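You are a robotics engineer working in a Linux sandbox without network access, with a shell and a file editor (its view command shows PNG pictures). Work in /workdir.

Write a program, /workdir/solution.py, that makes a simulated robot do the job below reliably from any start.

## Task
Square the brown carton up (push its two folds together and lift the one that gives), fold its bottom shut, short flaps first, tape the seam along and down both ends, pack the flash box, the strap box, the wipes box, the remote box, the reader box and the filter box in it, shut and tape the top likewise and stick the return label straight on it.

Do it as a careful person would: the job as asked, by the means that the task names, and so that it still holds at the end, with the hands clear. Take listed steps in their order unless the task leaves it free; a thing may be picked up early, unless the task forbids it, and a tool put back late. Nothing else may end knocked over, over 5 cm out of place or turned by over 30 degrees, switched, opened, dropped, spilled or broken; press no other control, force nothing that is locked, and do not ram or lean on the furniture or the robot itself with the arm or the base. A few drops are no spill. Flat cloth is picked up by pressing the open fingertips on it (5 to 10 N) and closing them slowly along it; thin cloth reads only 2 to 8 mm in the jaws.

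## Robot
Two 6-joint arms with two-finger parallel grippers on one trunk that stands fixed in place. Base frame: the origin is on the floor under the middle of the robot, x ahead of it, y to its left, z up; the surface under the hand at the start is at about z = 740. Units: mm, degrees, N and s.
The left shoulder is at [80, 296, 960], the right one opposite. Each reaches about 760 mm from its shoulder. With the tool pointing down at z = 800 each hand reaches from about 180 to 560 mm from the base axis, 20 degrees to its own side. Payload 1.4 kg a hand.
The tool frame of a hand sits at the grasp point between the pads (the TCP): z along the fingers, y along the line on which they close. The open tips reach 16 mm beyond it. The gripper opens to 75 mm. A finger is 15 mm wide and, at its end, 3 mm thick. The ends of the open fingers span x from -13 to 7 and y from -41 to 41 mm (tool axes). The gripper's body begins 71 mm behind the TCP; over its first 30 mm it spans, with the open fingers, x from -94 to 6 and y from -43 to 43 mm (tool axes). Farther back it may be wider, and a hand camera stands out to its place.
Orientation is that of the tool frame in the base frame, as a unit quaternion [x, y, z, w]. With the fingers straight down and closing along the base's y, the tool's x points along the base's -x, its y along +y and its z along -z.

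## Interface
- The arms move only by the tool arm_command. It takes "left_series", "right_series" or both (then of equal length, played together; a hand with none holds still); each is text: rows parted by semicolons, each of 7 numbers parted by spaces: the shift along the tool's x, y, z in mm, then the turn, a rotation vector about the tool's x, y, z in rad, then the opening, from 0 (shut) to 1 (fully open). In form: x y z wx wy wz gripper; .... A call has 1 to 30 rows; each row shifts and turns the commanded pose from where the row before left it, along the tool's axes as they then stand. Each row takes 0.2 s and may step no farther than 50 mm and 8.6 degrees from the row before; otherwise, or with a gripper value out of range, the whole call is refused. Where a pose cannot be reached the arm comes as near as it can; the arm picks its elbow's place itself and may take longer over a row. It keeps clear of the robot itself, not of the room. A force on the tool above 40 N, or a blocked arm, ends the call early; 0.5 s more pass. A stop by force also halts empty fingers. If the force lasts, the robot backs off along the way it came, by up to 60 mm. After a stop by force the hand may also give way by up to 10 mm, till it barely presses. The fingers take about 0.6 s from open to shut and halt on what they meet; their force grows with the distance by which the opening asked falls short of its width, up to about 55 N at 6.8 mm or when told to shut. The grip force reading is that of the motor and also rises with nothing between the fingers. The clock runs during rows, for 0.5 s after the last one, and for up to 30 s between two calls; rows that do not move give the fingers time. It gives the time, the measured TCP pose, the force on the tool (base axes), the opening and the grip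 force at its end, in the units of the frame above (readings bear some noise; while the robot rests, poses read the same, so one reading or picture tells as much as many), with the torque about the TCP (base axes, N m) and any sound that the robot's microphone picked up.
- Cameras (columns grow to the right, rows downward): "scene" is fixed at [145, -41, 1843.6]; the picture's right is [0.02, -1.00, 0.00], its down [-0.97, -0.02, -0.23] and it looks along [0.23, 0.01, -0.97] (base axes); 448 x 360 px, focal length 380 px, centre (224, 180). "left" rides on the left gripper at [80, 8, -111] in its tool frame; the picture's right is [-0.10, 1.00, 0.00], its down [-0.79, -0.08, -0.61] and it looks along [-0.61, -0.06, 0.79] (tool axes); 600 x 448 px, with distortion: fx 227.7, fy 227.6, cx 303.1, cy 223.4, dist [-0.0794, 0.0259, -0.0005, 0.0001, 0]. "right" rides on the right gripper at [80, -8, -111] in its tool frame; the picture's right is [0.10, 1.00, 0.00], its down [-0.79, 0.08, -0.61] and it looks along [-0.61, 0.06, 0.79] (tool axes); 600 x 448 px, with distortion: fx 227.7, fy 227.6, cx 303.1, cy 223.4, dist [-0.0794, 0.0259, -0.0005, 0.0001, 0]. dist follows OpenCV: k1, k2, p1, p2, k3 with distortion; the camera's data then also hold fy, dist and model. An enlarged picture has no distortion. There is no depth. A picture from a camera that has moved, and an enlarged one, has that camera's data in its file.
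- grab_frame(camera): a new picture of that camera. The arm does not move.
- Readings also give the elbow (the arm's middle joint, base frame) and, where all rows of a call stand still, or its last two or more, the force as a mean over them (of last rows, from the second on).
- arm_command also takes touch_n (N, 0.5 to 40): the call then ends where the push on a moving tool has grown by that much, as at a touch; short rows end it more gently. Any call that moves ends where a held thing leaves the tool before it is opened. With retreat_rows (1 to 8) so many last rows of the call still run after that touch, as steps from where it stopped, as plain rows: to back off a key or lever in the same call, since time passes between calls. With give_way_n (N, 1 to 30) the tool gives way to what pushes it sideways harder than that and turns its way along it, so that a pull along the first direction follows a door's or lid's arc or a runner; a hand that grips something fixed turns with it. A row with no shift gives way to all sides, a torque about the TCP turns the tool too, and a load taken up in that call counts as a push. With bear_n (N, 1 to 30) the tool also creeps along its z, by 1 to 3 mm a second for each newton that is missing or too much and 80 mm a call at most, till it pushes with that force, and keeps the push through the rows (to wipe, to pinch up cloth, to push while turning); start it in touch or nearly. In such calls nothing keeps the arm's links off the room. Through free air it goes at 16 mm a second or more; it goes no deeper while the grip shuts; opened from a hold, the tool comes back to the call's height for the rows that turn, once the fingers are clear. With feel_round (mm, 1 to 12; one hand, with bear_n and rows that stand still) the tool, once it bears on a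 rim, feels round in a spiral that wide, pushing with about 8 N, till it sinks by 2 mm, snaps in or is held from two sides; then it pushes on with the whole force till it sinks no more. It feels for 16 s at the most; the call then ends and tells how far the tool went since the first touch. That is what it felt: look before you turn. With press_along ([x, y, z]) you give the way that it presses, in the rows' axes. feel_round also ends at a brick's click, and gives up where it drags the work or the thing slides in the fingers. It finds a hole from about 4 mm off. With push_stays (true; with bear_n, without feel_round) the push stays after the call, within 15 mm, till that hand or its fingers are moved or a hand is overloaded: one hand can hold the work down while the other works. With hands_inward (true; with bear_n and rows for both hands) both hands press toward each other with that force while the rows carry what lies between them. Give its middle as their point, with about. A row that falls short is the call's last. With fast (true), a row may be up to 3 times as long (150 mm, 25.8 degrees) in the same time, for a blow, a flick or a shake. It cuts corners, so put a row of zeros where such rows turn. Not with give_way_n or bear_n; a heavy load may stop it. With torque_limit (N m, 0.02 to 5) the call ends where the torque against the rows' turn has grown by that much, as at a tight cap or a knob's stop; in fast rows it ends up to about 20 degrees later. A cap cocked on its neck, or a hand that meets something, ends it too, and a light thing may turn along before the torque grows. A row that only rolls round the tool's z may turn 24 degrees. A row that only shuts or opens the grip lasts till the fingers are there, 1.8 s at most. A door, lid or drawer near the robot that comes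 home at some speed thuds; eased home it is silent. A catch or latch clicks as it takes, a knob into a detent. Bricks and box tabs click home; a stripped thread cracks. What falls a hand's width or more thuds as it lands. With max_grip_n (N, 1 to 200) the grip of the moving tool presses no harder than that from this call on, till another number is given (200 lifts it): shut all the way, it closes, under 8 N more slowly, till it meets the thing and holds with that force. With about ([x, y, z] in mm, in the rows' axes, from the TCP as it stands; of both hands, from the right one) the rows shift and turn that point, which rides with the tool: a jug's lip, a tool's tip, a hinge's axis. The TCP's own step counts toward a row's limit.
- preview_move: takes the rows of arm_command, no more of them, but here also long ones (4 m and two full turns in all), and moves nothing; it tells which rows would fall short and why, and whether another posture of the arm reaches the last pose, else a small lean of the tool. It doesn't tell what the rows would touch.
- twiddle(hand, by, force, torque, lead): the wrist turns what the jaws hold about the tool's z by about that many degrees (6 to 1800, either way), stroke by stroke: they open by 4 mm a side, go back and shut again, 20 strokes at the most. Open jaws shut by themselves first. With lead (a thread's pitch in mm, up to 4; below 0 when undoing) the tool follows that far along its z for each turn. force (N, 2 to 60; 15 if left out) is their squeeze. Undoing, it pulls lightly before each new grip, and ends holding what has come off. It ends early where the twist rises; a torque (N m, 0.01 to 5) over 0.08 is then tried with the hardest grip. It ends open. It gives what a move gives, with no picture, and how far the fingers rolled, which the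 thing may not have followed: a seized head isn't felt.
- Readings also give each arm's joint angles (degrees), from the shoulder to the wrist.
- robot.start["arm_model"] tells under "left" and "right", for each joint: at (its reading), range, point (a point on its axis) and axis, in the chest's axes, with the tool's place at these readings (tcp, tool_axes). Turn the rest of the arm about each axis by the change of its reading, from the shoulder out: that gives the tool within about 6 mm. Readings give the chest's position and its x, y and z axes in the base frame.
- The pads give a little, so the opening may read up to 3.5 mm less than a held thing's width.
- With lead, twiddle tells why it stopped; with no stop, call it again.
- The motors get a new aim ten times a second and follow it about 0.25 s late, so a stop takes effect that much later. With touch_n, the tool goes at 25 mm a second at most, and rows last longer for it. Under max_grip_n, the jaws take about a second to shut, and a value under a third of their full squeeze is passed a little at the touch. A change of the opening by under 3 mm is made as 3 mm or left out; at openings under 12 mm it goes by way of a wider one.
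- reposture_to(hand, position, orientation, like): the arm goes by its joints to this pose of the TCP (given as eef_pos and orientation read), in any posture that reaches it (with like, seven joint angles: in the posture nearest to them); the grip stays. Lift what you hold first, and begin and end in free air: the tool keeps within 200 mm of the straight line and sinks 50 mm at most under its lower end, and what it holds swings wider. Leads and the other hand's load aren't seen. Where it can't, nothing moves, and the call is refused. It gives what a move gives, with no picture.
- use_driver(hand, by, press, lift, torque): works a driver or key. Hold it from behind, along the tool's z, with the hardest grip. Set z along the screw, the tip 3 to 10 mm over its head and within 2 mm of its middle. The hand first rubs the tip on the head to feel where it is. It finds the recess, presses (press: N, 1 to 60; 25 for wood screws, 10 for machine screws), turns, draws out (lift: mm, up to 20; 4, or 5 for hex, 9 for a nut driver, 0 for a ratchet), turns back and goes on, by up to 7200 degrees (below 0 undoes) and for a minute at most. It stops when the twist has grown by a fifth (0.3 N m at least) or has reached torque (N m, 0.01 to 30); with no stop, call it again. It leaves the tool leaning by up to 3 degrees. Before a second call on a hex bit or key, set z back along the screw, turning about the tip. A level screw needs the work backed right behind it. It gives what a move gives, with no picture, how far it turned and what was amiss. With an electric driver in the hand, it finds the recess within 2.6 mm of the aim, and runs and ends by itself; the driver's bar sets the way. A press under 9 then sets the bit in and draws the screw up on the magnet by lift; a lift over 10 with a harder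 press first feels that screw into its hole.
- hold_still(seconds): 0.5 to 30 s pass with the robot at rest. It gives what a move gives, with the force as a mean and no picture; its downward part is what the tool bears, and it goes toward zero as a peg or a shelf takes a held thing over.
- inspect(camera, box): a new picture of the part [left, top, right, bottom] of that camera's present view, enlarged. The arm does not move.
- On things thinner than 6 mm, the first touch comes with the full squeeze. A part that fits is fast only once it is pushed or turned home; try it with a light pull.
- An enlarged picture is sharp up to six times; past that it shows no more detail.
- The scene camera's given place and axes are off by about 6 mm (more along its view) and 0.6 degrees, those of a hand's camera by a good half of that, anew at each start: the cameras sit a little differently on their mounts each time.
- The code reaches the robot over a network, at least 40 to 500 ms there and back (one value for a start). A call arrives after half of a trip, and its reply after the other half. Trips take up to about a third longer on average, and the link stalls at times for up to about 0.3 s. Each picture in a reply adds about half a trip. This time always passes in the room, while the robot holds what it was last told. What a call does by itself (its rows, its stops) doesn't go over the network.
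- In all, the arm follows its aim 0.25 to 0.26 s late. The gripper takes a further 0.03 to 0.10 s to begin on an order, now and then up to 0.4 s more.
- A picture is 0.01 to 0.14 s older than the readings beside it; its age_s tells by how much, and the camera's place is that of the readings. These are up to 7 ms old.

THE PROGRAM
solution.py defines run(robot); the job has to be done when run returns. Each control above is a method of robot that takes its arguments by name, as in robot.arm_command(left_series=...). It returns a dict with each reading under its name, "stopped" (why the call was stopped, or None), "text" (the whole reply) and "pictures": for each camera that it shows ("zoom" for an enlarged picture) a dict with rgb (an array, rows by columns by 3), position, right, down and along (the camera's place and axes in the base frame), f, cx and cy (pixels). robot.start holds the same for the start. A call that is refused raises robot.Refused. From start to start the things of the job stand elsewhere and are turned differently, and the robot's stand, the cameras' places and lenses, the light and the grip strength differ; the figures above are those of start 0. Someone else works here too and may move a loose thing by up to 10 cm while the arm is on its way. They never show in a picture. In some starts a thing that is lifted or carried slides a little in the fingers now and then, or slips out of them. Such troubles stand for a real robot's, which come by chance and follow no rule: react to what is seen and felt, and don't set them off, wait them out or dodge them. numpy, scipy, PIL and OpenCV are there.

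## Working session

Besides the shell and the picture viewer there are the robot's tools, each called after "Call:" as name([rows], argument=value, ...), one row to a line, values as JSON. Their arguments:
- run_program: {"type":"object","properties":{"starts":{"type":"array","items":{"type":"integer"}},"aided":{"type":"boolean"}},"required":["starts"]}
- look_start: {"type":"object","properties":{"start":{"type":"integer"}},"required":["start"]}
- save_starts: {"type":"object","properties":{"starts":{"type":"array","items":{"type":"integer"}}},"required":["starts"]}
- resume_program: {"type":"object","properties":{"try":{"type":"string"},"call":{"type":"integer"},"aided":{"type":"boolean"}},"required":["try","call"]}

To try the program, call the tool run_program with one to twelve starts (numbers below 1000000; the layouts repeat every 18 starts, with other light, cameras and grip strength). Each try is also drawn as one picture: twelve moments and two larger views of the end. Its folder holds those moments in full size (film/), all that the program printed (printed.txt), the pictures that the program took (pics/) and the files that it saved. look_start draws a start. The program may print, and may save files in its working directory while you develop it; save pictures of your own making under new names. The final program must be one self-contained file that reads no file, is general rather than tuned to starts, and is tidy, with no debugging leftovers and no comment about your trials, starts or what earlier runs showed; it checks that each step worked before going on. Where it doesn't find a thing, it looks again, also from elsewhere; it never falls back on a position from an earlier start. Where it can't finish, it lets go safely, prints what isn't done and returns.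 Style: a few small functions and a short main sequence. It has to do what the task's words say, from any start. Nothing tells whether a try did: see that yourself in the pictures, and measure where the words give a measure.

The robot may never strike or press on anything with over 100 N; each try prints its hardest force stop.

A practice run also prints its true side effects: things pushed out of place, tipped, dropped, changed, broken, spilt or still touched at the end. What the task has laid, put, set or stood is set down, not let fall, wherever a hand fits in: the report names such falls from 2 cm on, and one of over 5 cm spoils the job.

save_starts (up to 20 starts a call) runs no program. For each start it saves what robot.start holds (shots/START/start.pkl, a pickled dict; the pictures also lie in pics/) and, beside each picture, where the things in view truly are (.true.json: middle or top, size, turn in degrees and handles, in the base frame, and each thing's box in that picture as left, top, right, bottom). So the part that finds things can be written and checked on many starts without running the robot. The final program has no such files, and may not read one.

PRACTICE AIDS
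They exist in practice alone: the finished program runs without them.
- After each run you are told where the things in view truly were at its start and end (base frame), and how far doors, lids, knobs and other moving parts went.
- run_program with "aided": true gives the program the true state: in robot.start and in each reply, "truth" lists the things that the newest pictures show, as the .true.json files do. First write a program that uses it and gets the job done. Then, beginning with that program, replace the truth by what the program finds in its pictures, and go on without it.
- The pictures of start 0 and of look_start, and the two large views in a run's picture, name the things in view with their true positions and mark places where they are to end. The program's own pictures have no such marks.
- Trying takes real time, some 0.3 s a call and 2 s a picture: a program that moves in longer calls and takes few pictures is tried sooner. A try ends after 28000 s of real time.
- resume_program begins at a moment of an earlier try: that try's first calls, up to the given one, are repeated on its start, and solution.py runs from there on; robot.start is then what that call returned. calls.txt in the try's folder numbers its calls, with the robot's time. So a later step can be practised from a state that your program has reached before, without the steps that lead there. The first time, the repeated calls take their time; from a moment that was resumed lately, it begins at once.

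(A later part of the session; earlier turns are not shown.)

Call:
run_program(starts=[41,42,43,49,69,26,27,46,32,34,35,36], aided=true)

```text
start 41: the program ran to its end; ended at 1797 s after 823 calls; force stops 0; side effects: none; picture: runs/129_start41/film.png
truly, at the start (base frame, mm): brown carton middle [319.0, 81.0, 742.0], turned -70.0 degrees; flash box middle [498.0, 368.0, 764.0], turned -90.0 degrees; brown carton inside top [277.0, 66.0, 818.0], turned -70.0 degrees; strap box middle [498.0, 278.0, 760.0], turned -90.0 degrees; wipes box middle [293.0, 369.0, 758.0], turned -90.0 degrees; remote box middle [285.0, 279.0, 757.0], turned -90.0 degrees; reader box middle [388.0, 279.0, 755.0], turned -90.0 degrees; filter box middle [393.0, 369.0, 754.0], turned -90.0 degrees; return label middle [446.0, -467.0, 815.0], turned -104.0 degrees; brown carton back bottom flap middle [285.0, -90.0, 751.0], turned to 0.0 degrees (shut 90.0, open 0.0); loan tray middle [393.0, 325.0, 746.0], turned -90.0 degrees; brown carton front bottom flap middle [235.0, 51.0, 742.0], turned to 0.0 degrees (shut 90.0, open 0.0); brown carton back wall middle [369.0, -60.0, 751.0], turned to 178.0 degrees (shut 90.0, open 0.0); brown carton left bottom flap middle [227.0, 85.0, 748.0], turned to 0.0 degrees (shut 90.0, open 0.0); brown carton left wall middle [307.0, 114.0, 748.0], turned to 2.0 degrees (shut 90.0, open 0.0); brown carton left top flap middle [387.0, 143.0, 748.0], turned to 0.0 degrees (shut 90.0, open 0.0)
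truly, at the end (base frame, mm): brown carton middle [391.0, 94.0, 792.0], turned 19.0 degrees; return label middle [416.0, -3.0, 845.0], turned -70.0 degrees; loan tray middle [393.0, 325.0, 746.0], turned -90.0 degrees; label feeder middle [471.0, -473.0, 777.0], turned -104.0 degrees; red tape gun middle [382.0, -290.0, 769.0], turned 15.0 degrees
truly, parts that move: brown carton back bottom flap turns from 90 (shut) to 0 (open) degrees: 0 at the start, -1.5 to 90.3 on the way, 90 at the end; brown carton front bottom flap turns from 90 (shut) to 0 (open) degrees: 0 at the start, -1.5 to 90.4 on the way, 90 at the end; brown carton back wall turns from 90 (shut) to 0 (open) degrees: 178 at the start, 45 to 178 on the way, 92.1 at the end; brown carton left bottom flap turns from 90 (shut) to 0 (open) degrees: 0 at the start, 0 to 144.5 on the way, 89.7 at the end; brown carton left wall turns from 90 (shut) to 0 (open) degrees: 2 at the start, 2 to 108.2 on the way, 87.9 at the end; brown carton left top flap turns from 90 (shut) to 0 (open) degrees: 0 at the start, 0 to 109 on the way, 89.9 at the end; brown carton back top flap turns from 90 (shut) to 0 (open) degrees: 0 at the start, -1.5 to 90.4 on the way, 90.1 at the end; brown carton front top flap turns from 90 (shut) to 0 (open) degrees: 0 at the start, -1.8 to 90.3 on the way, 90.2 at the end

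start 42: the program ran to its end; ended at 1582 s after 796 calls; force stops 0; side effects: none; picture: runs/129_start42/film.png
truly, at the start (base frame, mm): brown carton middle [424.0, -20.0, 742.0], turned -99.0 degrees; flash box middle [603.0, 273.0, 764.0], turned -94.0 degrees; brown carton inside top [380.0, -13.0, 818.0], turned -99.0 degrees; strap box middle [597.0, 183.0, 760.0], turned -94.0 degrees; wipes box middle [398.0, 287.0, 758.0], turned -94.0 degrees; remote box middle [384.0, 197.0, 757.0], turned -94.0 degrees; reader box middle [487.0, 191.0, 755.0], turned -94.0 degrees; filter box middle [498.0, 280.0, 754.0], turned -94.0 degrees; return label middle [550.0, -546.0, 815.0], turned -94.0 degrees; brown carton back bottom flap middle [312.0, -154.0, 751.0], turned to 0.0 degrees (shut 90.0, open 0.0); brown carton front bottom flap middle [337.0, -6.0, 742.0], turned to 0.0 degrees (shut 90.0, open 0.0); brown carton left bottom flap middle [346.0, 28.0, 748.0], turned to 0.0 degrees (shut 90.0, open 0.0); brown carton back wall middle [400.0, -168.0, 751.0], turned to 178.0 degrees (shut 90.0, open 0.0); brown carton left wall middle [430.0, 15.0, 748.0], turned to 2.0 degrees (shut 90.0, open 0.0); brown carton back top flap middle [488.0, -182.0, 751.0], turned to 0.0 degrees (shut 90.0, open 0.0); brown carton front top flap middle [512.0, -35.0, 742.0], turned to 0.0 degrees (shut 90.0, open 0.0)
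truly, at the end (base frame, mm): brown carton middle [409.0, 75.0, 792.0], turned 18.0 degrees; return label middle [437.0, -20.0, 845.0], turned -72.0 degrees; red tape gun middle [487.0, -353.0, 769.0], turned 0.0 degrees
truly, parts that move: brown carton back bottom flap turns from 90 (shut) to 0 (open) degrees: 0 at the start, -1.5 to 90.4 on the way, 90 at the end; brown carton front bottom flap turns from 90 (shut) to 0 (open) degrees: 0 at the start, -1.5 to 90.4 on the way, 90 at the end; brown carton left bottom flap turns from 90 (shut) to 0 (open) degrees: 0 at the start, 0 to 148 on the way, 89.7 at the end; brown carton back wall turns from 90 (shut) to 0 (open) degrees: 178 at the start, 45 to 178 on the way, 91.9 at the end; brown carton left wall turns from 90 (shut) to 0 (open) degrees: 2 at the start, 2 to 107.5 on the way, 88.1 at the end; brown carton back top flap turns from 90 (shut) to 0 (open) degrees: 0 at the start, -1.2 to 90.4 on the way, 90.2 at the end; brown carton front top flap turns from 90 (shut) to 0 (open) degrees: 0 at the start, -1.9 to 90.3 on the way, 90.2 at the end; brown carton left top flap turns from 90 (shut) to 0 (open) degrees: 0 at the start, -1.2 to 109.1 on the way, 89.9 at the end

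start 43: the program ran to its end; ended at 1688 s after 879 calls; force stops 0; side effects: none; picture: runs/129_start43/film.png
truly, at the start (base frame, mm): brown carton middle [409.0, 137.0, 742.0], turned -89.0 degrees; flash box middle [541.0, 483.0, 764.0], turned -76.0 degrees; brown carton inside top [365.0, 136.0, 818.0], turned -89.0 degrees; strap box middle [563.0, 396.0, 760.0], turned -76.0 degrees; wipes box middle [342.0, 433.0, 758.0], turned -76.0 degrees; remote box middle [356.0, 344.0, 757.0], turned -76.0 degrees; reader box middle [456.0, 369.0, 755.0], turned -76.0 degrees; filter box middle [439.0, 458.0, 754.0], turned -76.0 degrees; return label middle [541.0, -407.0, 815.0], turned -89.0 degrees; brown carton back bottom flap middle [324.0, -15.0, 751.0], turned to 0.0 degrees (shut 90.0, open 0.0); brown carton back wall middle [413.0, -13.0, 751.0], turned to 178.0 degrees (shut 90.0, open 0.0); loan tray middle [450.0, 415.0, 746.0], turned -76.0 degrees; brown carton front bottom flap middle [321.0, 135.0, 742.0], turned to 0.0 degrees (shut 90.0, open 0.0); brown carton left bottom flap middle [324.0, 170.0, 748.0], turned to 0.0 degrees (shut 90.0, open 0.0); brown carton left wall middle [409.0, 172.0, 748.0], turned to 2.0 degrees (shut 90.0, open 0.0); brown carton back top flap middle [502.0, -11.0, 751.0], turned to 0.0 degrees (shut 90.0, open 0.0)
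truly, at the end (base frame, mm): brown carton middle [368.0, 111.0, 792.0], turned 24.0 degrees; return label middle [403.0, 13.0, 845.0], turned -66.0 degrees; loan tray middle [450.0, 415.0, 746.0], turned -76.0 degrees
truly, parts that move: brown carton back bottom flap turns from 90 (shut) to 0 (open) degrees: 0 at the start, 0 to 90.4 on the way, 90 at the end; brown carton back wall turns from 90 (shut) to 0 (open) degrees: 178 at the start, 45 to 178 on the way, 91.2 at the end; brown carton front bottom flap turns from 90 (shut) to 0 (open) degrees: 0 at the start, 0 to 90.4 on the way, 90 at the end; brown carton left bottom flap turns from 90 (shut) to 0 (open) degrees: 0 at the start, 0 to 143.7 on the way, 89.7 at the end; brown carton left wall turns from 90 (shut) to 0 (open) degrees: 2 at the start, 2 to 110.7 on the way, 88.8 at the end; brown carton back top flap turns from 90 (shut) to 0 (open) degrees: 0 at the start, -1.5 to 90.4 on the way, 90.2 at the end; brown carton front top flap turns from 90 (shut) to 0 (open) degrees: 0 at the start, -2.3 to 90.4 on the way, 90.2 at the end; brown carton left top flap turns from 90 (shut) to 0 (open) degrees: 0 at the start, -0.1 to 109.1 on the way, 89.9 at the end

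start 49: the program ran to its end; ended at 590 s after 327 calls; force stops 0; side effects: none; picture: runs/129_start49/film.png
truly, at the start (base frame, mm): brown carton middle [394.0, 127.0, 742.0], turned -93.0 degrees; flash box middle [515.0, 416.0, 764.0], turned -91.0 degrees; brown carton inside top [350.0, 129.0, 818.0], turned -93.0 degrees; strap box middle [514.0, 326.0, 760.0], turned -91.0 degrees; wipes box middle [310.0, 419.0, 758.0], turned -91.0 degrees; remote box middle [301.0, 329.0, 757.0], turned -91.0 degrees; reader box middle [404.0, 328.0, 755.0], turned -91.0 degrees; filter box middle [410.0, 418.0, 754.0], turned -91.0 degrees; return label middle [513.0, -462.0, 815.0], turned -56.0 degrees; brown carton back bottom flap middle [297.0, -18.0, 751.0], turned to 0.0 degrees (shut 90.0, open 0.0); brown carton back wall middle [386.0, -23.0, 751.0], turned to 178.0 degrees (shut 90.0, open 0.0); brown carton front bottom flap middle [305.0, 132.0, 742.0], turned to 0.0 degrees (shut 90.0, open 0.0); brown carton left bottom flap middle [311.0, 167.0, 748.0], turned to 0.0 degrees (shut 90.0, open 0.0); loan tray middle [410.0, 374.0, 746.0], turned -91.0 degrees; brown carton left wall middle [396.0, 162.0, 748.0], turned to 2.0 degrees (shut 90.0, open 0.0); brown carton back top flap middle [474.0, -28.0, 751.0], turned to 0.0 degrees (shut 90.0, open 0.0)
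truly, at the end (base frame, mm): brown carton middle [357.0, 183.0, 820.0], turned -42.0 degrees; flash box middle [515.0, 416.0, 764.0], turned -91.0 degrees; brown carton inside top [387.0, 216.0, 744.0], turned -42.0 degrees; strap box middle [514.0, 326.0, 760.0], turned -91.0 degrees; wipes box middle [310.0, 419.0, 758.0], turned -91.0 degrees; remote box middle [301.0, 329.0, 757.0], turned -91.0 degrees; reader box middle [404.0, 328.0, 755.0], turned -91.0 degrees; filter box middle [410.0, 418.0, 754.0], turned -91.0 degrees; return label middle [513.0, -462.0, 815.0], turned -56.0 degrees; red tape gun middle [336.0, -406.0, 769.0], turned -80.0 degrees
truly, parts that move: brown carton back bottom flap turns from 90 (shut) to 0 (open) degrees: 0 at the start, -2 to 1.2 on the way, 1.2 at the end; brown carton back wall turns from 90 (shut) to 0 (open) degrees: 178 at the start, 45 to 178 on the way, 150.1 at the end; brown carton front bottom flap turns from 90 (shut) to 0 (open) degrees: 0 at the start, -5 to 0.1 on the way, -0.5 at the end; brown carton left bottom flap turns from 90 (shut) to 0 (open) degrees: 0 at the start, 0 to 5.2 on the way, 1.3 at the end; brown carton left wall turns from 90 (shut) to 0 (open) degrees: 2 at the start, 2 to 108.9 on the way, 29.9 at the end; brown carton back top flap turns from 90 (shut) to 0 (open) degrees: 0 at the start, 0 to 1.1 on the way, 1.1 at the end; brown carton front top flap turns from 90 (shut) to 0 (open) degrees: 0 at the start, -0.6 to 0.1 on the way, -0.5 at the end; brown carton left top flap turns from 90 (shut) to 0 (open) degrees: 0 at the start, -0.1 to 0 on the way, -0.1 at the end

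start 69: the program ran to its end; ended at 1444 s after 826 calls; force stops 0; side effects: none; picture: runs/129_start69/film.png
truly, at the start (base frame, mm): brown carton middle [391.0, 107.0, 742.0], turned -99.0 degrees; flash box middle [488.0, 411.0, 764.0], turned -93.0 degrees; brown carton inside top [347.0, 114.0, 818.0], turned -99.0 degrees; strap box middle [484.0, 321.0, 760.0], turned -93.0 degrees; wipes box middle [283.0, 421.0, 758.0], turned -93.0 degrees; remote box middle [271.0, 331.0, 757.0], turned -93.0 degrees; reader box middle [374.0, 326.0, 755.0], turned -93.0 degrees; filter box middle [383.0, 416.0, 754.0], turned -93.0 degrees; return label middle [363.0, -450.0, 815.0], turned -80.0 degrees; brown carton back bottom flap middle [281.0, -27.0, 751.0], turned to 0.0 degrees (shut 90.0, open 0.0); brown carton back wall middle [368.0, -41.0, 751.0], turned to 178.0 degrees (shut 90.0, open 0.0); loan tray middle [381.0, 372.0, 746.0], turned -93.0 degrees; brown carton front bottom flap middle [303.0, 121.0, 742.0], turned to 0.0 degrees (shut 90.0, open 0.0); brown carton left bottom flap middle [312.0, 155.0, 748.0], turned to 0.0 degrees (shut 90.0, open 0.0); brown carton left wall middle [396.0, 142.0, 748.0], turned to 2.0 degrees (shut 90.0, open 0.0); brown carton back top flap middle [456.0, -54.0, 751.0], turned to 0.0 degrees (shut 90.0, open 0.0)
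truly, at the end (base frame, mm): brown carton middle [387.0, 106.0, 792.0], turned 21.0 degrees; return label middle [416.0, 3.0, 845.0], turned -69.0 degrees; label feeder middle [389.0, -446.0, 777.0], turned -80.0 degrees; loan tray middle [381.0, 372.0, 746.0], turned -93.0 degrees; red tape gun middle [391.0, -236.0, 769.0], turned 11.0 degrees
truly, parts that move: brown carton back bottom flap turns from 90 (shut) to 0 (open) degrees: 0 at the start, 0 to 90.4 on the way, 90 at the end; brown carton back wall turns from 90 (shut) to 0 (open) degrees: 178 at the start, 45 to 178 on the way, 91.3 at the end; brown carton front bottom flap turns from 90 (shut) to 0 (open) degrees: 0 at the start, 0 to 90.5 on the way, 90 at the end; brown carton left bottom flap turns from 90 (shut) to 0 (open) degrees: 0 at the start, 0 to 145.6 on the way, 89.7 at the end; brown carton left wall turns from 90 (shut) to 0 (open) degrees: 2 at the start, 2 to 109.4 on the way, 88.7 at the end; brown carton back top flap turns from 90 (shut) to 0 (open) degrees: 0 at the start, -1.5 to 90.4 on the way, 90.2 at the end; brown carton front top flap turns from 90 (shut) to 0 (open) degrees: 0 at the start, -1.7 to 90.3 on the way, 90.2 at the end; brown carton left top flap turns from 90 (shut) to 0 (open) degrees: 0 at the start, 0 to 109.1 on the way, 89.9 at the end

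start 26: the program ran to its end; ended at 1427 s after 809 calls; force stops 0; side effects: none; picture: runs/129_start26/film.png
truly, at the start (base frame, mm): brown carton middle [405.0, 108.0, 742.0], turned -97.0 degrees; flash box middle [597.0, 406.0, 764.0], turned -93.0 degrees; brown carton inside top [361.0, 113.0, 818.0], turned -97.0 degrees; strap box middle [592.0, 316.0, 760.0], turned -93.0 degrees; wipes box middle [392.0, 417.0, 758.0], turned -93.0 degrees; remote box middle [380.0, 327.0, 757.0], turned -93.0 degrees; reader box middle [482.0, 322.0, 755.0], turned -93.0 degrees; filter box middle [492.0, 411.0, 754.0], turned -93.0 degrees; return label middle [484.0, -455.0, 815.0], turned -90.0 degrees; brown carton back bottom flap middle [300.0, -31.0, 751.0], turned to 0.0 degrees (shut 90.0, open 0.0); brown carton back wall middle [388.0, -41.0, 751.0], turned to 178.0 degrees (shut 90.0, open 0.0); brown carton front bottom flap middle [317.0, 118.0, 742.0], turned to 0.0 degrees (shut 90.0, open 0.0); brown carton left bottom flap middle [325.0, 152.0, 748.0], turned to 0.0 degrees (shut 90.0, open 0.0); brown carton left wall middle [409.0, 142.0, 748.0], turned to 2.0 degrees (shut 90.0, open 0.0); brown carton back top flap middle [476.0, -52.0, 751.0], turned to 0.0 degrees (shut 90.0, open 0.0); brown carton front top flap middle [493.0, 97.0, 742.0], turned to 0.0 degrees (shut 90.0, open 0.0)
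truly, at the end (base frame, mm): brown carton middle [383.0, 102.0, 792.0], turned 23.0 degrees; return label middle [412.0, 1.0, 845.0], turned -68.0 degrees; label feeder middle [510.0, -456.0, 777.0], turned -90.0 degrees; loan tray middle [490.0, 368.0, 746.0], turned -93.0 degrees; red tape gun middle [437.0, -242.0, 769.0], turned 13.0 degrees
truly, parts that move: brown carton back bottom flap turns from 90 (shut) to 0 (open) degrees: 0 at the start, -1.5 to 90.3 on the way, 90 at the end; brown carton back wall turns from 90 (shut) to 0 (open) degrees: 178 at the start, 45 to 178 on the way, 92 at the end; brown carton front bottom flap turns from 90 (shut) to 0 (open) degrees: 0 at the start, -1.5 to 90.4 on the way, 90 at the end; brown carton left bottom flap turns from 90 (shut) to 0 (open) degrees: 0 at the start, 0 to 144.6 on the way, 89.7 at the end; brown carton left wall turns from 90 (shut) to 0 (open) degrees: 2 at the start, 2 to 107.1 on the way, 88 at the end; brown carton back top flap turns from 90 (shut) to 0 (open) degrees: 0 at the start, -1.3 to 90.4 on the way, 90.1 at the end; brown carton front top flap turns from 90 (shut) to 0 (open) degrees: 0 at the start, -0.6 to 90.3 on the way, 90.1 at the end; brown carton left top flap turns from 90 (shut) to 0 (open) degrees: 0 at the start, 0 to 109.1 on the way, 89.8 at the end

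start 27: the program ran to its end; ended at 1589 s after 793 calls; force stops 0; side effects: none; picture: runs/129_start27/film.png
truly, at the start (base frame, mm): brown carton middle [542.0, 69.0, 742.0], turned -105.0 degrees; flash box middle [675.0, 359.0, 764.0], turned -88.0 degrees; brown carton inside top [499.0, 81.0, 818.0], turned -105.0 degrees; strap box middle [678.0, 270.0, 760.0], turned -88.0 degrees; wipes box middle [470.0, 352.0, 758.0], turned -88.0 degrees; remote box middle [465.0, 262.0, 757.0], turned -88.0 degrees; reader box middle [568.0, 266.0, 755.0], turned -88.0 degrees; filter box middle [570.0, 356.0, 754.0], turned -88.0 degrees; return label middle [606.0, -471.0, 815.0], turned -84.0 degrees; brown carton back bottom flap middle [418.0, -53.0, 751.0], turned to 0.0 degrees (shut 90.0, open 0.0); brown carton right bottom flap middle [412.0, -88.0, 744.0], turned to -0.0 degrees (shut 90.0, open 0.0); brown carton back wall middle [503.0, -76.0, 751.0], turned to 178.0 degrees (shut 90.0, open 0.0); brown carton front bottom flap middle [457.0, 92.0, 742.0], turned to 0.0 degrees (shut 90.0, open 0.0); brown carton left bottom flap middle [469.0, 125.0, 748.0], turned to 0.0 degrees (shut 90.0, open 0.0); brown carton left wall middle [551.0, 103.0, 748.0], turned to 2.0 degrees (shut 90.0, open 0.0); brown carton back top flap middle [589.0, -99.0, 751.0], turned to 0.0 degrees (shut 90.0, open 0.0)
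truly, at the end (base frame, mm): brown carton middle [474.0, 71.0, 792.0], turned 10.0 degrees; return label middle [486.0, -32.0, 845.0], turned -80.0 degrees
truly, parts that move: brown carton back bottom flap turns from 90 (shut) to 0 (open) degrees: 0 at the start, -1.5 to 90.4 on the way, 90 at the end; brown carton right bottom flap turns from 90 (shut) to 0 (open) degrees: -0 at the start, -0 to 143 on the way, 89.7 at the end; brown carton back wall turns from 90 (shut) to 0 (open) degrees: 178 at the start, 45 to 178 on the way, 92.4 at the end; brown carton front bottom flap turns from 90 (shut) to 0 (open) degrees: 0 at the start, -1.5 to 90.4 on the way, 90 at the end; brown carton left bottom flap turns from 90 (shut) to 0 (open) degrees: 0 at the start, 0 to 144.6 on the way, 89.7 at the end; brown carton left wall turns from 90 (shut) to 0 (open) degrees: 2 at the start, 2 to 111.7 on the way, 87.6 at the end; brown carton back top flap turns from 90 (shut) to 0 (open) degrees: 0 at the start, -1.5 to 90.4 on the way, 90.2 at the end; brown carton left top flap turns from 90 (shut) to 0 (open) degrees: 0 at the start, -0.6 to 109.1 on the way, 89.9 at the end

start 46: the program ran to its end; ended at 1623 s after 830 calls; force stops 0; side effects: none; picture: runs/129_start46/film.png
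truly, at the start (base frame, mm): brown carton middle [409.0, 175.0, 742.0], turned -71.0 degrees; flash box middle [580.0, 514.0, 764.0], turned -90.0 degrees; brown carton inside top [367.0, 160.0, 818.0], turned -71.0 degrees; strap box middle [580.0, 424.0, 760.0], turned -90.0 degrees; wipes box middle [375.0, 514.0, 758.0], turned -90.0 degrees; remote box middle [367.0, 424.0, 757.0], turned -90.0 degrees; reader box middle [470.0, 424.0, 755.0], turned -90.0 degrees; filter box middle [475.0, 514.0, 754.0], turned -90.0 degrees; return label middle [575.0, -346.0, 815.0], turned -118.0 degrees; brown carton back bottom flap middle [375.0, 4.0, 751.0], turned to 0.0 degrees (shut 90.0, open 0.0); brown carton front bottom flap middle [325.0, 146.0, 742.0], turned to 0.0 degrees (shut 90.0, open 0.0); brown carton left bottom flap middle [317.0, 180.0, 748.0], turned to 0.0 degrees (shut 90.0, open 0.0); brown carton back wall middle [459.0, 34.0, 751.0], turned to 178.0 degrees (shut 90.0, open 0.0); loan tray middle [475.0, 470.0, 746.0], turned -90.0 degrees; brown carton left wall middle [397.0, 208.0, 748.0], turned to 2.0 degrees (shut 90.0, open 0.0); brown carton left top flap middle [478.0, 236.0, 748.0], turned to 0.0 degrees (shut 90.0, open 0.0)
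truly, at the end (base frame, mm): brown carton middle [377.0, 137.0, 792.0], turned 24.0 degrees; return label middle [408.0, 38.0, 845.0], turned -65.0 degrees; loan tray middle [475.0, 470.0, 746.0], turned -90.0 degrees
truly, parts that move: brown carton back bottom flap turns from 90 (shut) to 0 (open) degrees: 0 at the start, 0 to 90.4 on the way, 90 at the end; brown carton front bottom flap turns from 90 (shut) to 0 (open) degrees: 0 at the start, 0 to 90.4 on the way, 90 at the end; brown carton left bottom flap turns from 90 (shut) to 0 (open) degrees: 0 at the start, 0 to 142.7 on the way, 89.7 at the end; brown carton back wall turns from 90 (shut) to 0 (open) degrees: 178 at the start, 45 to 178 on the way, 90 at the end; brown carton left wall turns from 90 (shut) to 0 (open) degrees: 2 at the start, 2 to 112.1 on the way, 90 at the end; brown carton left top flap turns from 90 (shut) to 0 (open) degrees: 0 at the start, -1.5 to 109.1 on the way, 89.8 at the end; brown carton back top flap turns from 90 (shut) to 0 (open) degrees: 0 at the start, -0.5 to 90.5 on the way, 90.1 at the end; brown carton front top flap turns from 90 (shut) to 0 (open) degrees: 0 at the start, -0.5 to 90.3 on the way, 90.2 at the end

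start 32: the program ran to its end; ended at 1671 s after 780 calls; force stops 0; side effects: none; picture: runs/129_start32/film.png
truly, at the start (base frame, mm): flash box middle [630.0, 364.0, 764.0], turned -90.0 degrees; brown carton inside top [485.0, 65.0, 818.0], turned -93.0 degrees; strap box middle [630.0, 274.0, 760.0], turned -90.0 degrees; wipes box middle [425.0, 364.0, 758.0], turned -90.0 degrees; remote box middle [417.0, 274.0, 757.0], turned -90.0 degrees; reader box middle [520.0, 274.0, 755.0], turned -90.0 degrees; filter box middle [525.0, 364.0, 754.0], turned -90.0 degrees; return label middle [617.0, -485.0, 815.0], turned -82.0 degrees; brown carton back bottom flap middle [433.0, -83.0, 751.0], turned to 0.0 degrees (shut 90.0, open 0.0); brown carton right bottom flap middle [435.0, -118.0, 744.0], turned to -0.0 degrees (shut 90.0, open 0.0); brown carton front bottom flap middle [441.0, 67.0, 742.0], turned to 0.0 degrees (shut 90.0, open 0.0); brown carton left bottom flap middle [446.0, 102.0, 748.0], turned to 0.0 degrees (shut 90.0, open 0.0); brown carton back wall middle [522.0, -87.0, 751.0], turned to 178.0 degrees (shut 90.0, open 0.0); brown carton left wall middle [531.0, 98.0, 748.0], turned to 2.0 degrees (shut 90.0, open 0.0); brown carton back top flap middle [610.0, -91.0, 751.0], turned to 0.0 degrees (shut 90.0, open 0.0); red tape gun middle [497.0, -290.0, 769.0], turned 10.0 degrees
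truly, at the end (base frame, mm): brown carton middle [423.0, 70.0, 792.0], turned 15.0 degrees; return label middle [444.0, -33.0, 845.0], turned -75.0 degrees
truly, parts that move: brown carton back bottom flap turns from 90 (shut) to 0 (open) degrees: 0 at the start, -1.5 to 90.4 on the way, 90 at the end; brown carton right bottom flap turns from 90 (shut) to 0 (open) degrees: -0 at the start, -0 to 144.2 on the way, 89.7 at the end; brown carton front bottom flap turns from 90 (shut) to 0 (open) degrees: 0 at the start, -1.5 to 90.4 on the way, 90 at the end; brown carton left bottom flap turns from 90 (shut) to 0 (open) degrees: 0 at the start, 0 to 144.5 on the way, 89.7 at the end; brown carton back wall turns from 90 (shut) to 0 (open) degrees: 178 at the start, 45 to 178 on the way, 91.3 at the end; brown carton left wall turns from 90 (shut) to 0 (open) degrees: 2 at the start, 2 to 108.5 on the way, 88.7 at the end; brown carton back top flap turns from 90 (shut) to 0 (open) degrees: 0 at the start, 0 to 90.5 on the way, 90.2 at the end; brown carton left top flap turns from 90 (shut) to 0 (open) degrees: 0 at the start, -1 to 109.1 on the way, 89.9 at the end

start 34: the program ran to its end; ended at 1609 s after 796 calls; force stops 0; side effects: none; picture: runs/129_start34/film.png
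truly, at the start (base frame, mm): brown carton middle [500.0, 48.0, 742.0], turned -92.0 degrees; flash box middle [554.0, 377.0, 764.0], turned -85.0 degrees; brown carton inside top [455.0, 49.0, 818.0], turned -92.0 degrees; strap box middle [562.0, 287.0, 760.0], turned -85.0 degrees; wipes box middle [349.0, 358.0, 758.0], turned -85.0 degrees; remote box middle [350.0, 267.0, 757.0], turned -85.0 degrees; reader box middle [452.0, 277.0, 755.0], turned -85.0 degrees; filter box middle [449.0, 367.0, 754.0], turned -85.0 degrees; return label middle [540.0, -485.0, 815.0], turned -71.0 degrees; brown carton back bottom flap middle [407.0, -100.0, 751.0], turned to 0.0 degrees (shut 90.0, open 0.0); brown carton front bottom flap middle [411.0, 50.0, 742.0], turned to 0.0 degrees (shut 90.0, open 0.0); brown carton right bottom flap middle [410.0, -135.0, 744.0], turned to -0.0 degrees (shut 90.0, open 0.0); brown carton left bottom flap middle [416.0, 85.0, 748.0], turned to 0.0 degrees (shut 90.0, open 0.0); brown carton back wall middle [496.0, -102.0, 751.0], turned to 178.0 degrees (shut 90.0, open 0.0); brown carton left wall middle [501.0, 83.0, 748.0], turned to 2.0 degrees (shut 90.0, open 0.0); brown carton back top flap middle [585.0, -105.0, 751.0], turned to 0.0 degrees (shut 90.0, open 0.0)
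truly, at the end (base frame, mm): brown carton middle [383.0, 95.0, 792.0], turned 20.0 degrees; return label middle [415.0, -2.0, 845.0], turned -72.0 degrees; loan tray middle [453.0, 323.0, 746.0], turned -85.0 degrees
truly, parts that move: brown carton back bottom flap turns from 90 (shut) to 0 (open) degrees: 0 at the start, -1.5 to 90.4 on the way, 90 at the end; brown carton front bottom flap turns from 90 (shut) to 0 (open) degrees: 0 at the start, -1.5 to 90.4 on the way, 90 at the end; brown carton right bottom flap turns from 90 (shut) to 0 (open) degrees: -0 at the start, -0 to 143.7 on the way, 89.7 at the end; brown carton left bottom flap turns from 90 (shut) to 0 (open) degrees: 0 at the start, 0 to 142.9 on the way, 89.7 at the end; brown carton back wall turns from 90 (shut) to 0 (open) degrees: 178 at the start, 45 to 178 on the way, 91.5 at the end; brown carton left wall turns from 90 (shut) to 0 (open) degrees: 2 at the start, 2 to 113.1 on the way, 88.5 at the end; brown carton back top flap turns from 90 (shut) to 0 (open) degrees: 0 at the start, -1.5 to 90.4 on the way, 90.2 at the end; brown carton left top flap turns from 90 (shut) to 0 (open) degrees: 0 at the start, -0.2 to 109.1 on the way, 89.9 at the end

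start 35: the program ran to its end; ended at 1452 s after 834 calls; force stops 0; side effects: none; picture: runs/129_start35/film.png
truly, at the start (base frame, mm): brown carton middle [371.0, 156.0, 742.0], turned -94.0 degrees; flash box middle [522.0, 470.0, 764.0], turned -86.0 degrees; brown carton inside top [326.0, 159.0, 818.0], turned -94.0 degrees; strap box middle [529.0, 380.0, 760.0], turned -86.0 degrees; wipes box middle [318.0, 454.0, 758.0], turned -86.0 degrees; remote box middle [317.0, 364.0, 757.0], turned -86.0 degrees; reader box middle [419.0, 372.0, 755.0], turned -86.0 degrees; filter box middle [417.0, 462.0, 754.0], turned -86.0 degrees; return label middle [423.0, -415.0, 815.0], turned -67.0 degrees; brown carton back bottom flap middle [272.0, 12.0, 751.0], turned to 0.0 degrees (shut 90.0, open 0.0); brown carton back wall middle [361.0, 6.0, 751.0], turned to 178.0 degrees (shut 90.0, open 0.0); brown carton front bottom flap middle [282.0, 162.0, 742.0], turned to 0.0 degrees (shut 90.0, open 0.0); brown carton left bottom flap middle [288.0, 197.0, 748.0], turned to 0.0 degrees (shut 90.0, open 0.0); brown carton left wall middle [373.0, 191.0, 748.0], turned to 2.0 degrees (shut 90.0, open 0.0); loan tray middle [421.0, 418.0, 746.0], turned -86.0 degrees; brown carton back top flap middle [449.0, 0.0, 751.0], turned to 0.0 degrees (shut 90.0, open 0.0)
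truly, at the end (base frame, mm): brown carton middle [365.0, 115.0, 792.0], turned 22.0 degrees; return label middle [398.0, 12.0, 845.0], turned -67.0 degrees; loan tray middle [421.0, 418.0, 746.0], turned -86.0 degrees; label feeder middle [447.0, -405.0, 777.0], turned -67.0 degrees
truly, parts that move: brown carton back bottom flap turns from 90 (shut) to 0 (open) degrees: 0 at the start, 0 to 90.4 on the way, 90 at the end; brown carton back wall turns from 90 (shut) to 0 (open) degrees: 178 at the start, 45 to 178 on the way, 91.6 at the end; brown carton front bottom flap turns from 90 (shut) to 0 (open) degrees: 0 at the start, 0 to 90.4 on the way, 90 at the end; brown carton left bottom flap turns from 90 (shut) to 0 (open) degrees: 0 at the start, 0 to 144.7 on the way, 89.7 at the end; brown carton left wall turns from 90 (shut) to 0 (open) degrees: 2 at the start, 2 to 111.1 on the way, 88.4 at the end; brown carton back top flap turns from 90 (shut) to 0 (open) degrees: 0 at the start, -1.5 to 90.4 on the way, 90.2 at the end; brown carton front top flap turns from 90 (shut) to 0 (open) degrees: 0 at the start, -2.4 to 90.4 on the way, 90.2 at the end; brown carton left top flap turns from 90 (shut) to 0 (open) degrees: 0 at the start, 0 to 109.1 on the way, 89.9 at the end

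start 36: the program ran to its end; ended at 1476 s after 796 calls; force stops 0; side effects: none; picture: runs/129_start36/film.png
truly, at the start (base frame, mm): brown carton middle [400.0, 5.0, 742.0], turned -90.0 degrees; flash box middle [530.0, 314.0, 764.0], turned -90.0 degrees; brown carton inside top [355.0, 5.0, 818.0], turned -90.0 degrees; strap box middle [530.0, 224.0, 760.0], turned -90.0 degrees; wipes box middle [325.0, 314.0, 758.0], turned -90.0 degrees; remote box middle [317.0, 224.0, 757.0], turned -90.0 degrees; reader box middle [420.0, 224.0, 755.0], turned -90.0 degrees; filter box middle [425.0, 314.0, 754.0], turned -90.0 degrees; return label middle [474.0, -510.0, 815.0], turned -90.0 degrees; brown carton back bottom flap middle [311.0, -145.0, 751.0], turned to 0.0 degrees (shut 90.0, open 0.0); brown carton front bottom flap middle [311.0, 5.0, 742.0], turned to 0.0 degrees (shut 90.0, open 0.0); brown carton left bottom flap middle [315.0, 40.0, 748.0], turned to 0.0 degrees (shut 90.0, open 0.0); brown carton back wall middle [400.0, -145.0, 751.0], turned to 178.0 degrees (shut 90.0, open 0.0); brown carton left wall middle [400.0, 40.0, 748.0], turned to 2.0 degrees (shut 90.0, open 0.0); brown carton back top flap middle [489.0, -145.0, 751.0], turned to 0.0 degrees (shut 90.0, open 0.0); brown carton front top flap middle [489.0, 5.0, 742.0], turned to 0.0 degrees (shut 90.0, open 0.0)
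truly, at the end (base frame, mm): brown carton middle [400.0, 88.0, 792.0], turned 18.0 degrees; return label middle [429.0, -14.0, 845.0], turned -70.0 degrees; red tape gun middle [429.0, -359.0, 769.0], turned 9.0 degrees; label feeder middle [500.0, -510.0, 777.0], turned -90.0 degrees; loan tray middle [425.0, 270.0, 746.0], turned -90.0 degrees
truly, parts that move: brown carton back bottom flap turns from 90 (shut) to 0 (open) degrees: 0 at the start, -0.7 to 90.4 on the way, 90 at the end; brown carton front bottom flap turns from 90 (shut) to 0 (open) degrees: 0 at the start, -1.3 to 90.4 on the way, 90 at the end; brown carton left bottom flap turns from 90 (shut) to 0 (open) degrees: 0 at the start, 0 to 144.5 on the way, 89.7 at the end; brown carton back wall turns from 90 (shut) to 0 (open) degrees: 178 at the start, 45 to 178 on the way, 92 at the end; brown carton left wall turns from 90 (shut) to 0 (open) degrees: 2 at the start, 2 to 107.5 on the way, 88 at the end; brown carton back top flap turns from 90 (shut) to 0 (open) degrees: 0 at the start, -1 to 90.4 on the way, 90.2 at the end; brown carton front top flap turns from 90 (shut) to 0 (open) degrees: 0 at the start, -0.6 to 90.4 on the way, 90.2 at the end; brown carton left top flap turns from 90 (shut) to 0 (open) degrees: 0 at the start, -0.6 to 109.1 on the way, 89.9 at the end
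```

```bash
cd /workdir; cat tools/sm; cat tools/ll; tools/sm 129
```

```text
#!/bin/bash
# sm RUN...: short account of each start of these runs
for r in "$@"; do for d in /workdir/runs/$(printf %03d $r)_start*; do echo "== $(basename $d) last: $(grep '^===' $d/log.txt | tail -1 | cut -c5-) | $(grep -h ^CAL $d/log.txt | cut -d' ' -f2 | xargs) rej $(grep -c '^?' $d/log.txt)"
awk '/^===/{s=$2} /^(FAIL|EXC|MOVED|LIMIT)|out of reach|stopped/{print "  after " s ": " $0}' $d/log.txt | sed 's/  */ /g; s/ q\[[^]]*\]//' | cut -c1-${W:-190} | head -${N:-8}; done; done
#!/bin/bash
# ll [start] [from-pattern] [lines]: log of the newest run
sed 's/  */ /g; s/\[ /[/g; s/ \]/]/g; s/\. / /g; s/\.\]/]/g; s/ q\[[^]]*\]/'"${Q:+&}"'/' $(/workdir/tools/last $1)/log.txt | sed -n "/${2:-.}/,\$p" | grep -vE "${V:-travel}" | cut -c1-${W:-170} | head -${3:-60}
== 129_start26 last: stick_label call 809 t=1426.6 cpu 97 wall 1185 | 0.98 rej 6
 after flip_again: MOVED@393 flash box [585. 379. -2.] [584.6 407.1 -2.5]
== 129_start27 last: stick_label call 793 t=1589.1 cpu 100 wall 1296 | 0.97 rej 7
 after shut_bottom: LIMIT shut_long_flaps/swivel/approach left -8 [-23.9 59.2 12.5 76.6 47.6 50.3]
 after shut_bottom: #318 t=628.3 tape_bottom/seal l p[469. 49.3 927.1] e[0. 0. -0.] F[-0.4 0.2 -0.1] w0.0 stopped in row 5 (right hand): the arm was blocked; the commanded pose 
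 after shut_bottom: #318 t=628.3 tape_bottom/seal r p[257.6 88.2 1002.6] e[0. 0. -0.] F[-0.3 0.5 -3.1] w22.0 stopped in row 5 (right hand): the arm was blocked; the commanded pose 
== 129_start32 last: stick_label call 780 t=1670.8 cpu 95 wall 1393 | 0.98 rej 4
== 129_start34 last: stick_label call 796 t=1609.3 cpu 98 wall 1376 | 1.07 rej 14
== 129_start35 last: stick_label call 834 t=1452.4 cpu 99 wall 1216 | 0.97 rej 6
 after flip_again: #393 t=685.6 pack/hover/travel l p[510.4 98.6 1008.6] e[-0. 0. -0.] F[1.8 -1.5 0.6] w25.9 stopped in row 18 (left hand): the held thing left the tool; the comma {'heard': 
 after flip_again: FAIL travel:468 < hover:1538 < pack:1841 < attempt:1937 the left arm was stopped on its way
 after flip_again: LIMIT take_box_anew/lay/travel left -7 [18.6 73.9 13.2 87.8 -1.7 12.1]
 after flip_again: LIMIT pack/take_box_anew/lay left -6 [18.5 74.8 13.6 87.1 -1.9 12. ]
 after flip_again: LIMIT pack/take_box_anew/lay left -16 [18.3 78.8 4. 95.3 -2.6 11.8]
 after pack2: MOVED@517 remote box [346. 445. 4.] [313.8 367. 4.5]
== 129_start36 last: stick_label call 796 t=1475.7 cpu 96 wall 1308 | 0.97 rej 9
 after return_gun: MOVED@768 label feeder [463. -511. 0.] [471.2 -511.4 0. ]
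== 129_start41 last: stick_label call 823 t=1797.1 cpu 101 wall 1421 | 1.00 rej 5
== 129_start42 last: stick_label call 796 t=1582.3 cpu 96 wall 1288 | 1.00 rej 5
 after pack0: #422 t=827.4 pack/take_box/take l p[598.4 184.2 818.1] e[-0. -0. -0.] F[-2.2 0.1 -0.7] w8.9 stopped in row 6 (left hand): the held thing left the tool; the comman 
 after pack0: FAIL do:1522 < take:1576 < take_box:1820 < pack:1838 < attempt:1937 a hand was stopped
 after pack2: LIMIT pack left 0 [-44.1 56.8 19.9 79.5 -20.7 -42.5]
 after pack2: LIMIT pack left 0 [-44.1 56.8 19.9 79.5 -20.7 -42.5]
== 129_start43 last: stick_label call 879 t=1687.7 cpu 108 wall 1458 | 0.95 rej 10
 after flip_again: MOVED@399 flash box [537. 447. 16.] [536.6 484.7 14. ]
 after shut_top: FAIL seal:1795 < tape_top:1918 < attempt:1937 the tape has not gone on in one strip
== 129_start46 last: stick_label call 830 t=1623.1 cpu 100 wall 1386 | 1.02 rej 5
 after pack0: #431 t=832.5 pack/hover/travel l p[522.1 95.2 985.9] e[-0. -0. 0.] F[-0.6 -0.3 -0.9] w27.3 stopped in row 12 (left hand): the held thing left the tool; the comma 
 after pack0: FAIL travel:468 < hover:1538 < pack:1841 < attempt:1937 the left arm was stopped on its way
 after turn_between: #555 t=1034.7 pack/take_box/take l p[466.2 428.5 807.7] e[-0. 0. -0.] F[-1.2 -0.2 -0.2] w25.4 stopped in row 6 (left hand): the held thing left the tool; the comman 
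 after turn_between: FAIL do:1522 < take:1576 < take_box:1820 < pack:1838 < attempt:1937 a hand was stopped
== 129_start49 last: stand_up call 220 t=371.7 cpu 40 wall 329 | 1.03 rej 12
 after stand_up: FAIL do:1522 < fold_short_flaps:1738 < shut_bottom:1894 < attempt:1937 a hand was stopped
 after stand_up: LIMIT approach/hover/travel left -15 [ 8.7 35.2 51.4 100. 42.6 132.7]
 after stand_up: LIMIT approach/hover/travel left -53 [ 8.8 65.8 0.7 140.6 42.3 164.3]
 after stand_up: LIMIT approach/hover/travel left -35 [ 8.8 51.4 25.2 122.7 43.4 153. ]
 after stand_up: LIMIT seek/rest/travel left -14 [22.3 18. 76.3 98.9 40.5 132.3]
 after stand_up: FAIL approach:1562 < fold_short_flaps:1737 < shut_bottom:1894 < attempt:1937 the carton cannot be reached
 after stand_up: LIMIT approach/hover/travel left -5 [ 7.7 30.8 57.1 92.6 40.2 121.9]
 after stand_up: LIMIT approach/hover/travel left -54 [ 8.2 67.5 -2.5 142.4 41.7 164.1]
== 129_start69 last: stick_label call 826 t=1443.8 cpu 97 wall 1204 | 0.97 rej 5
```

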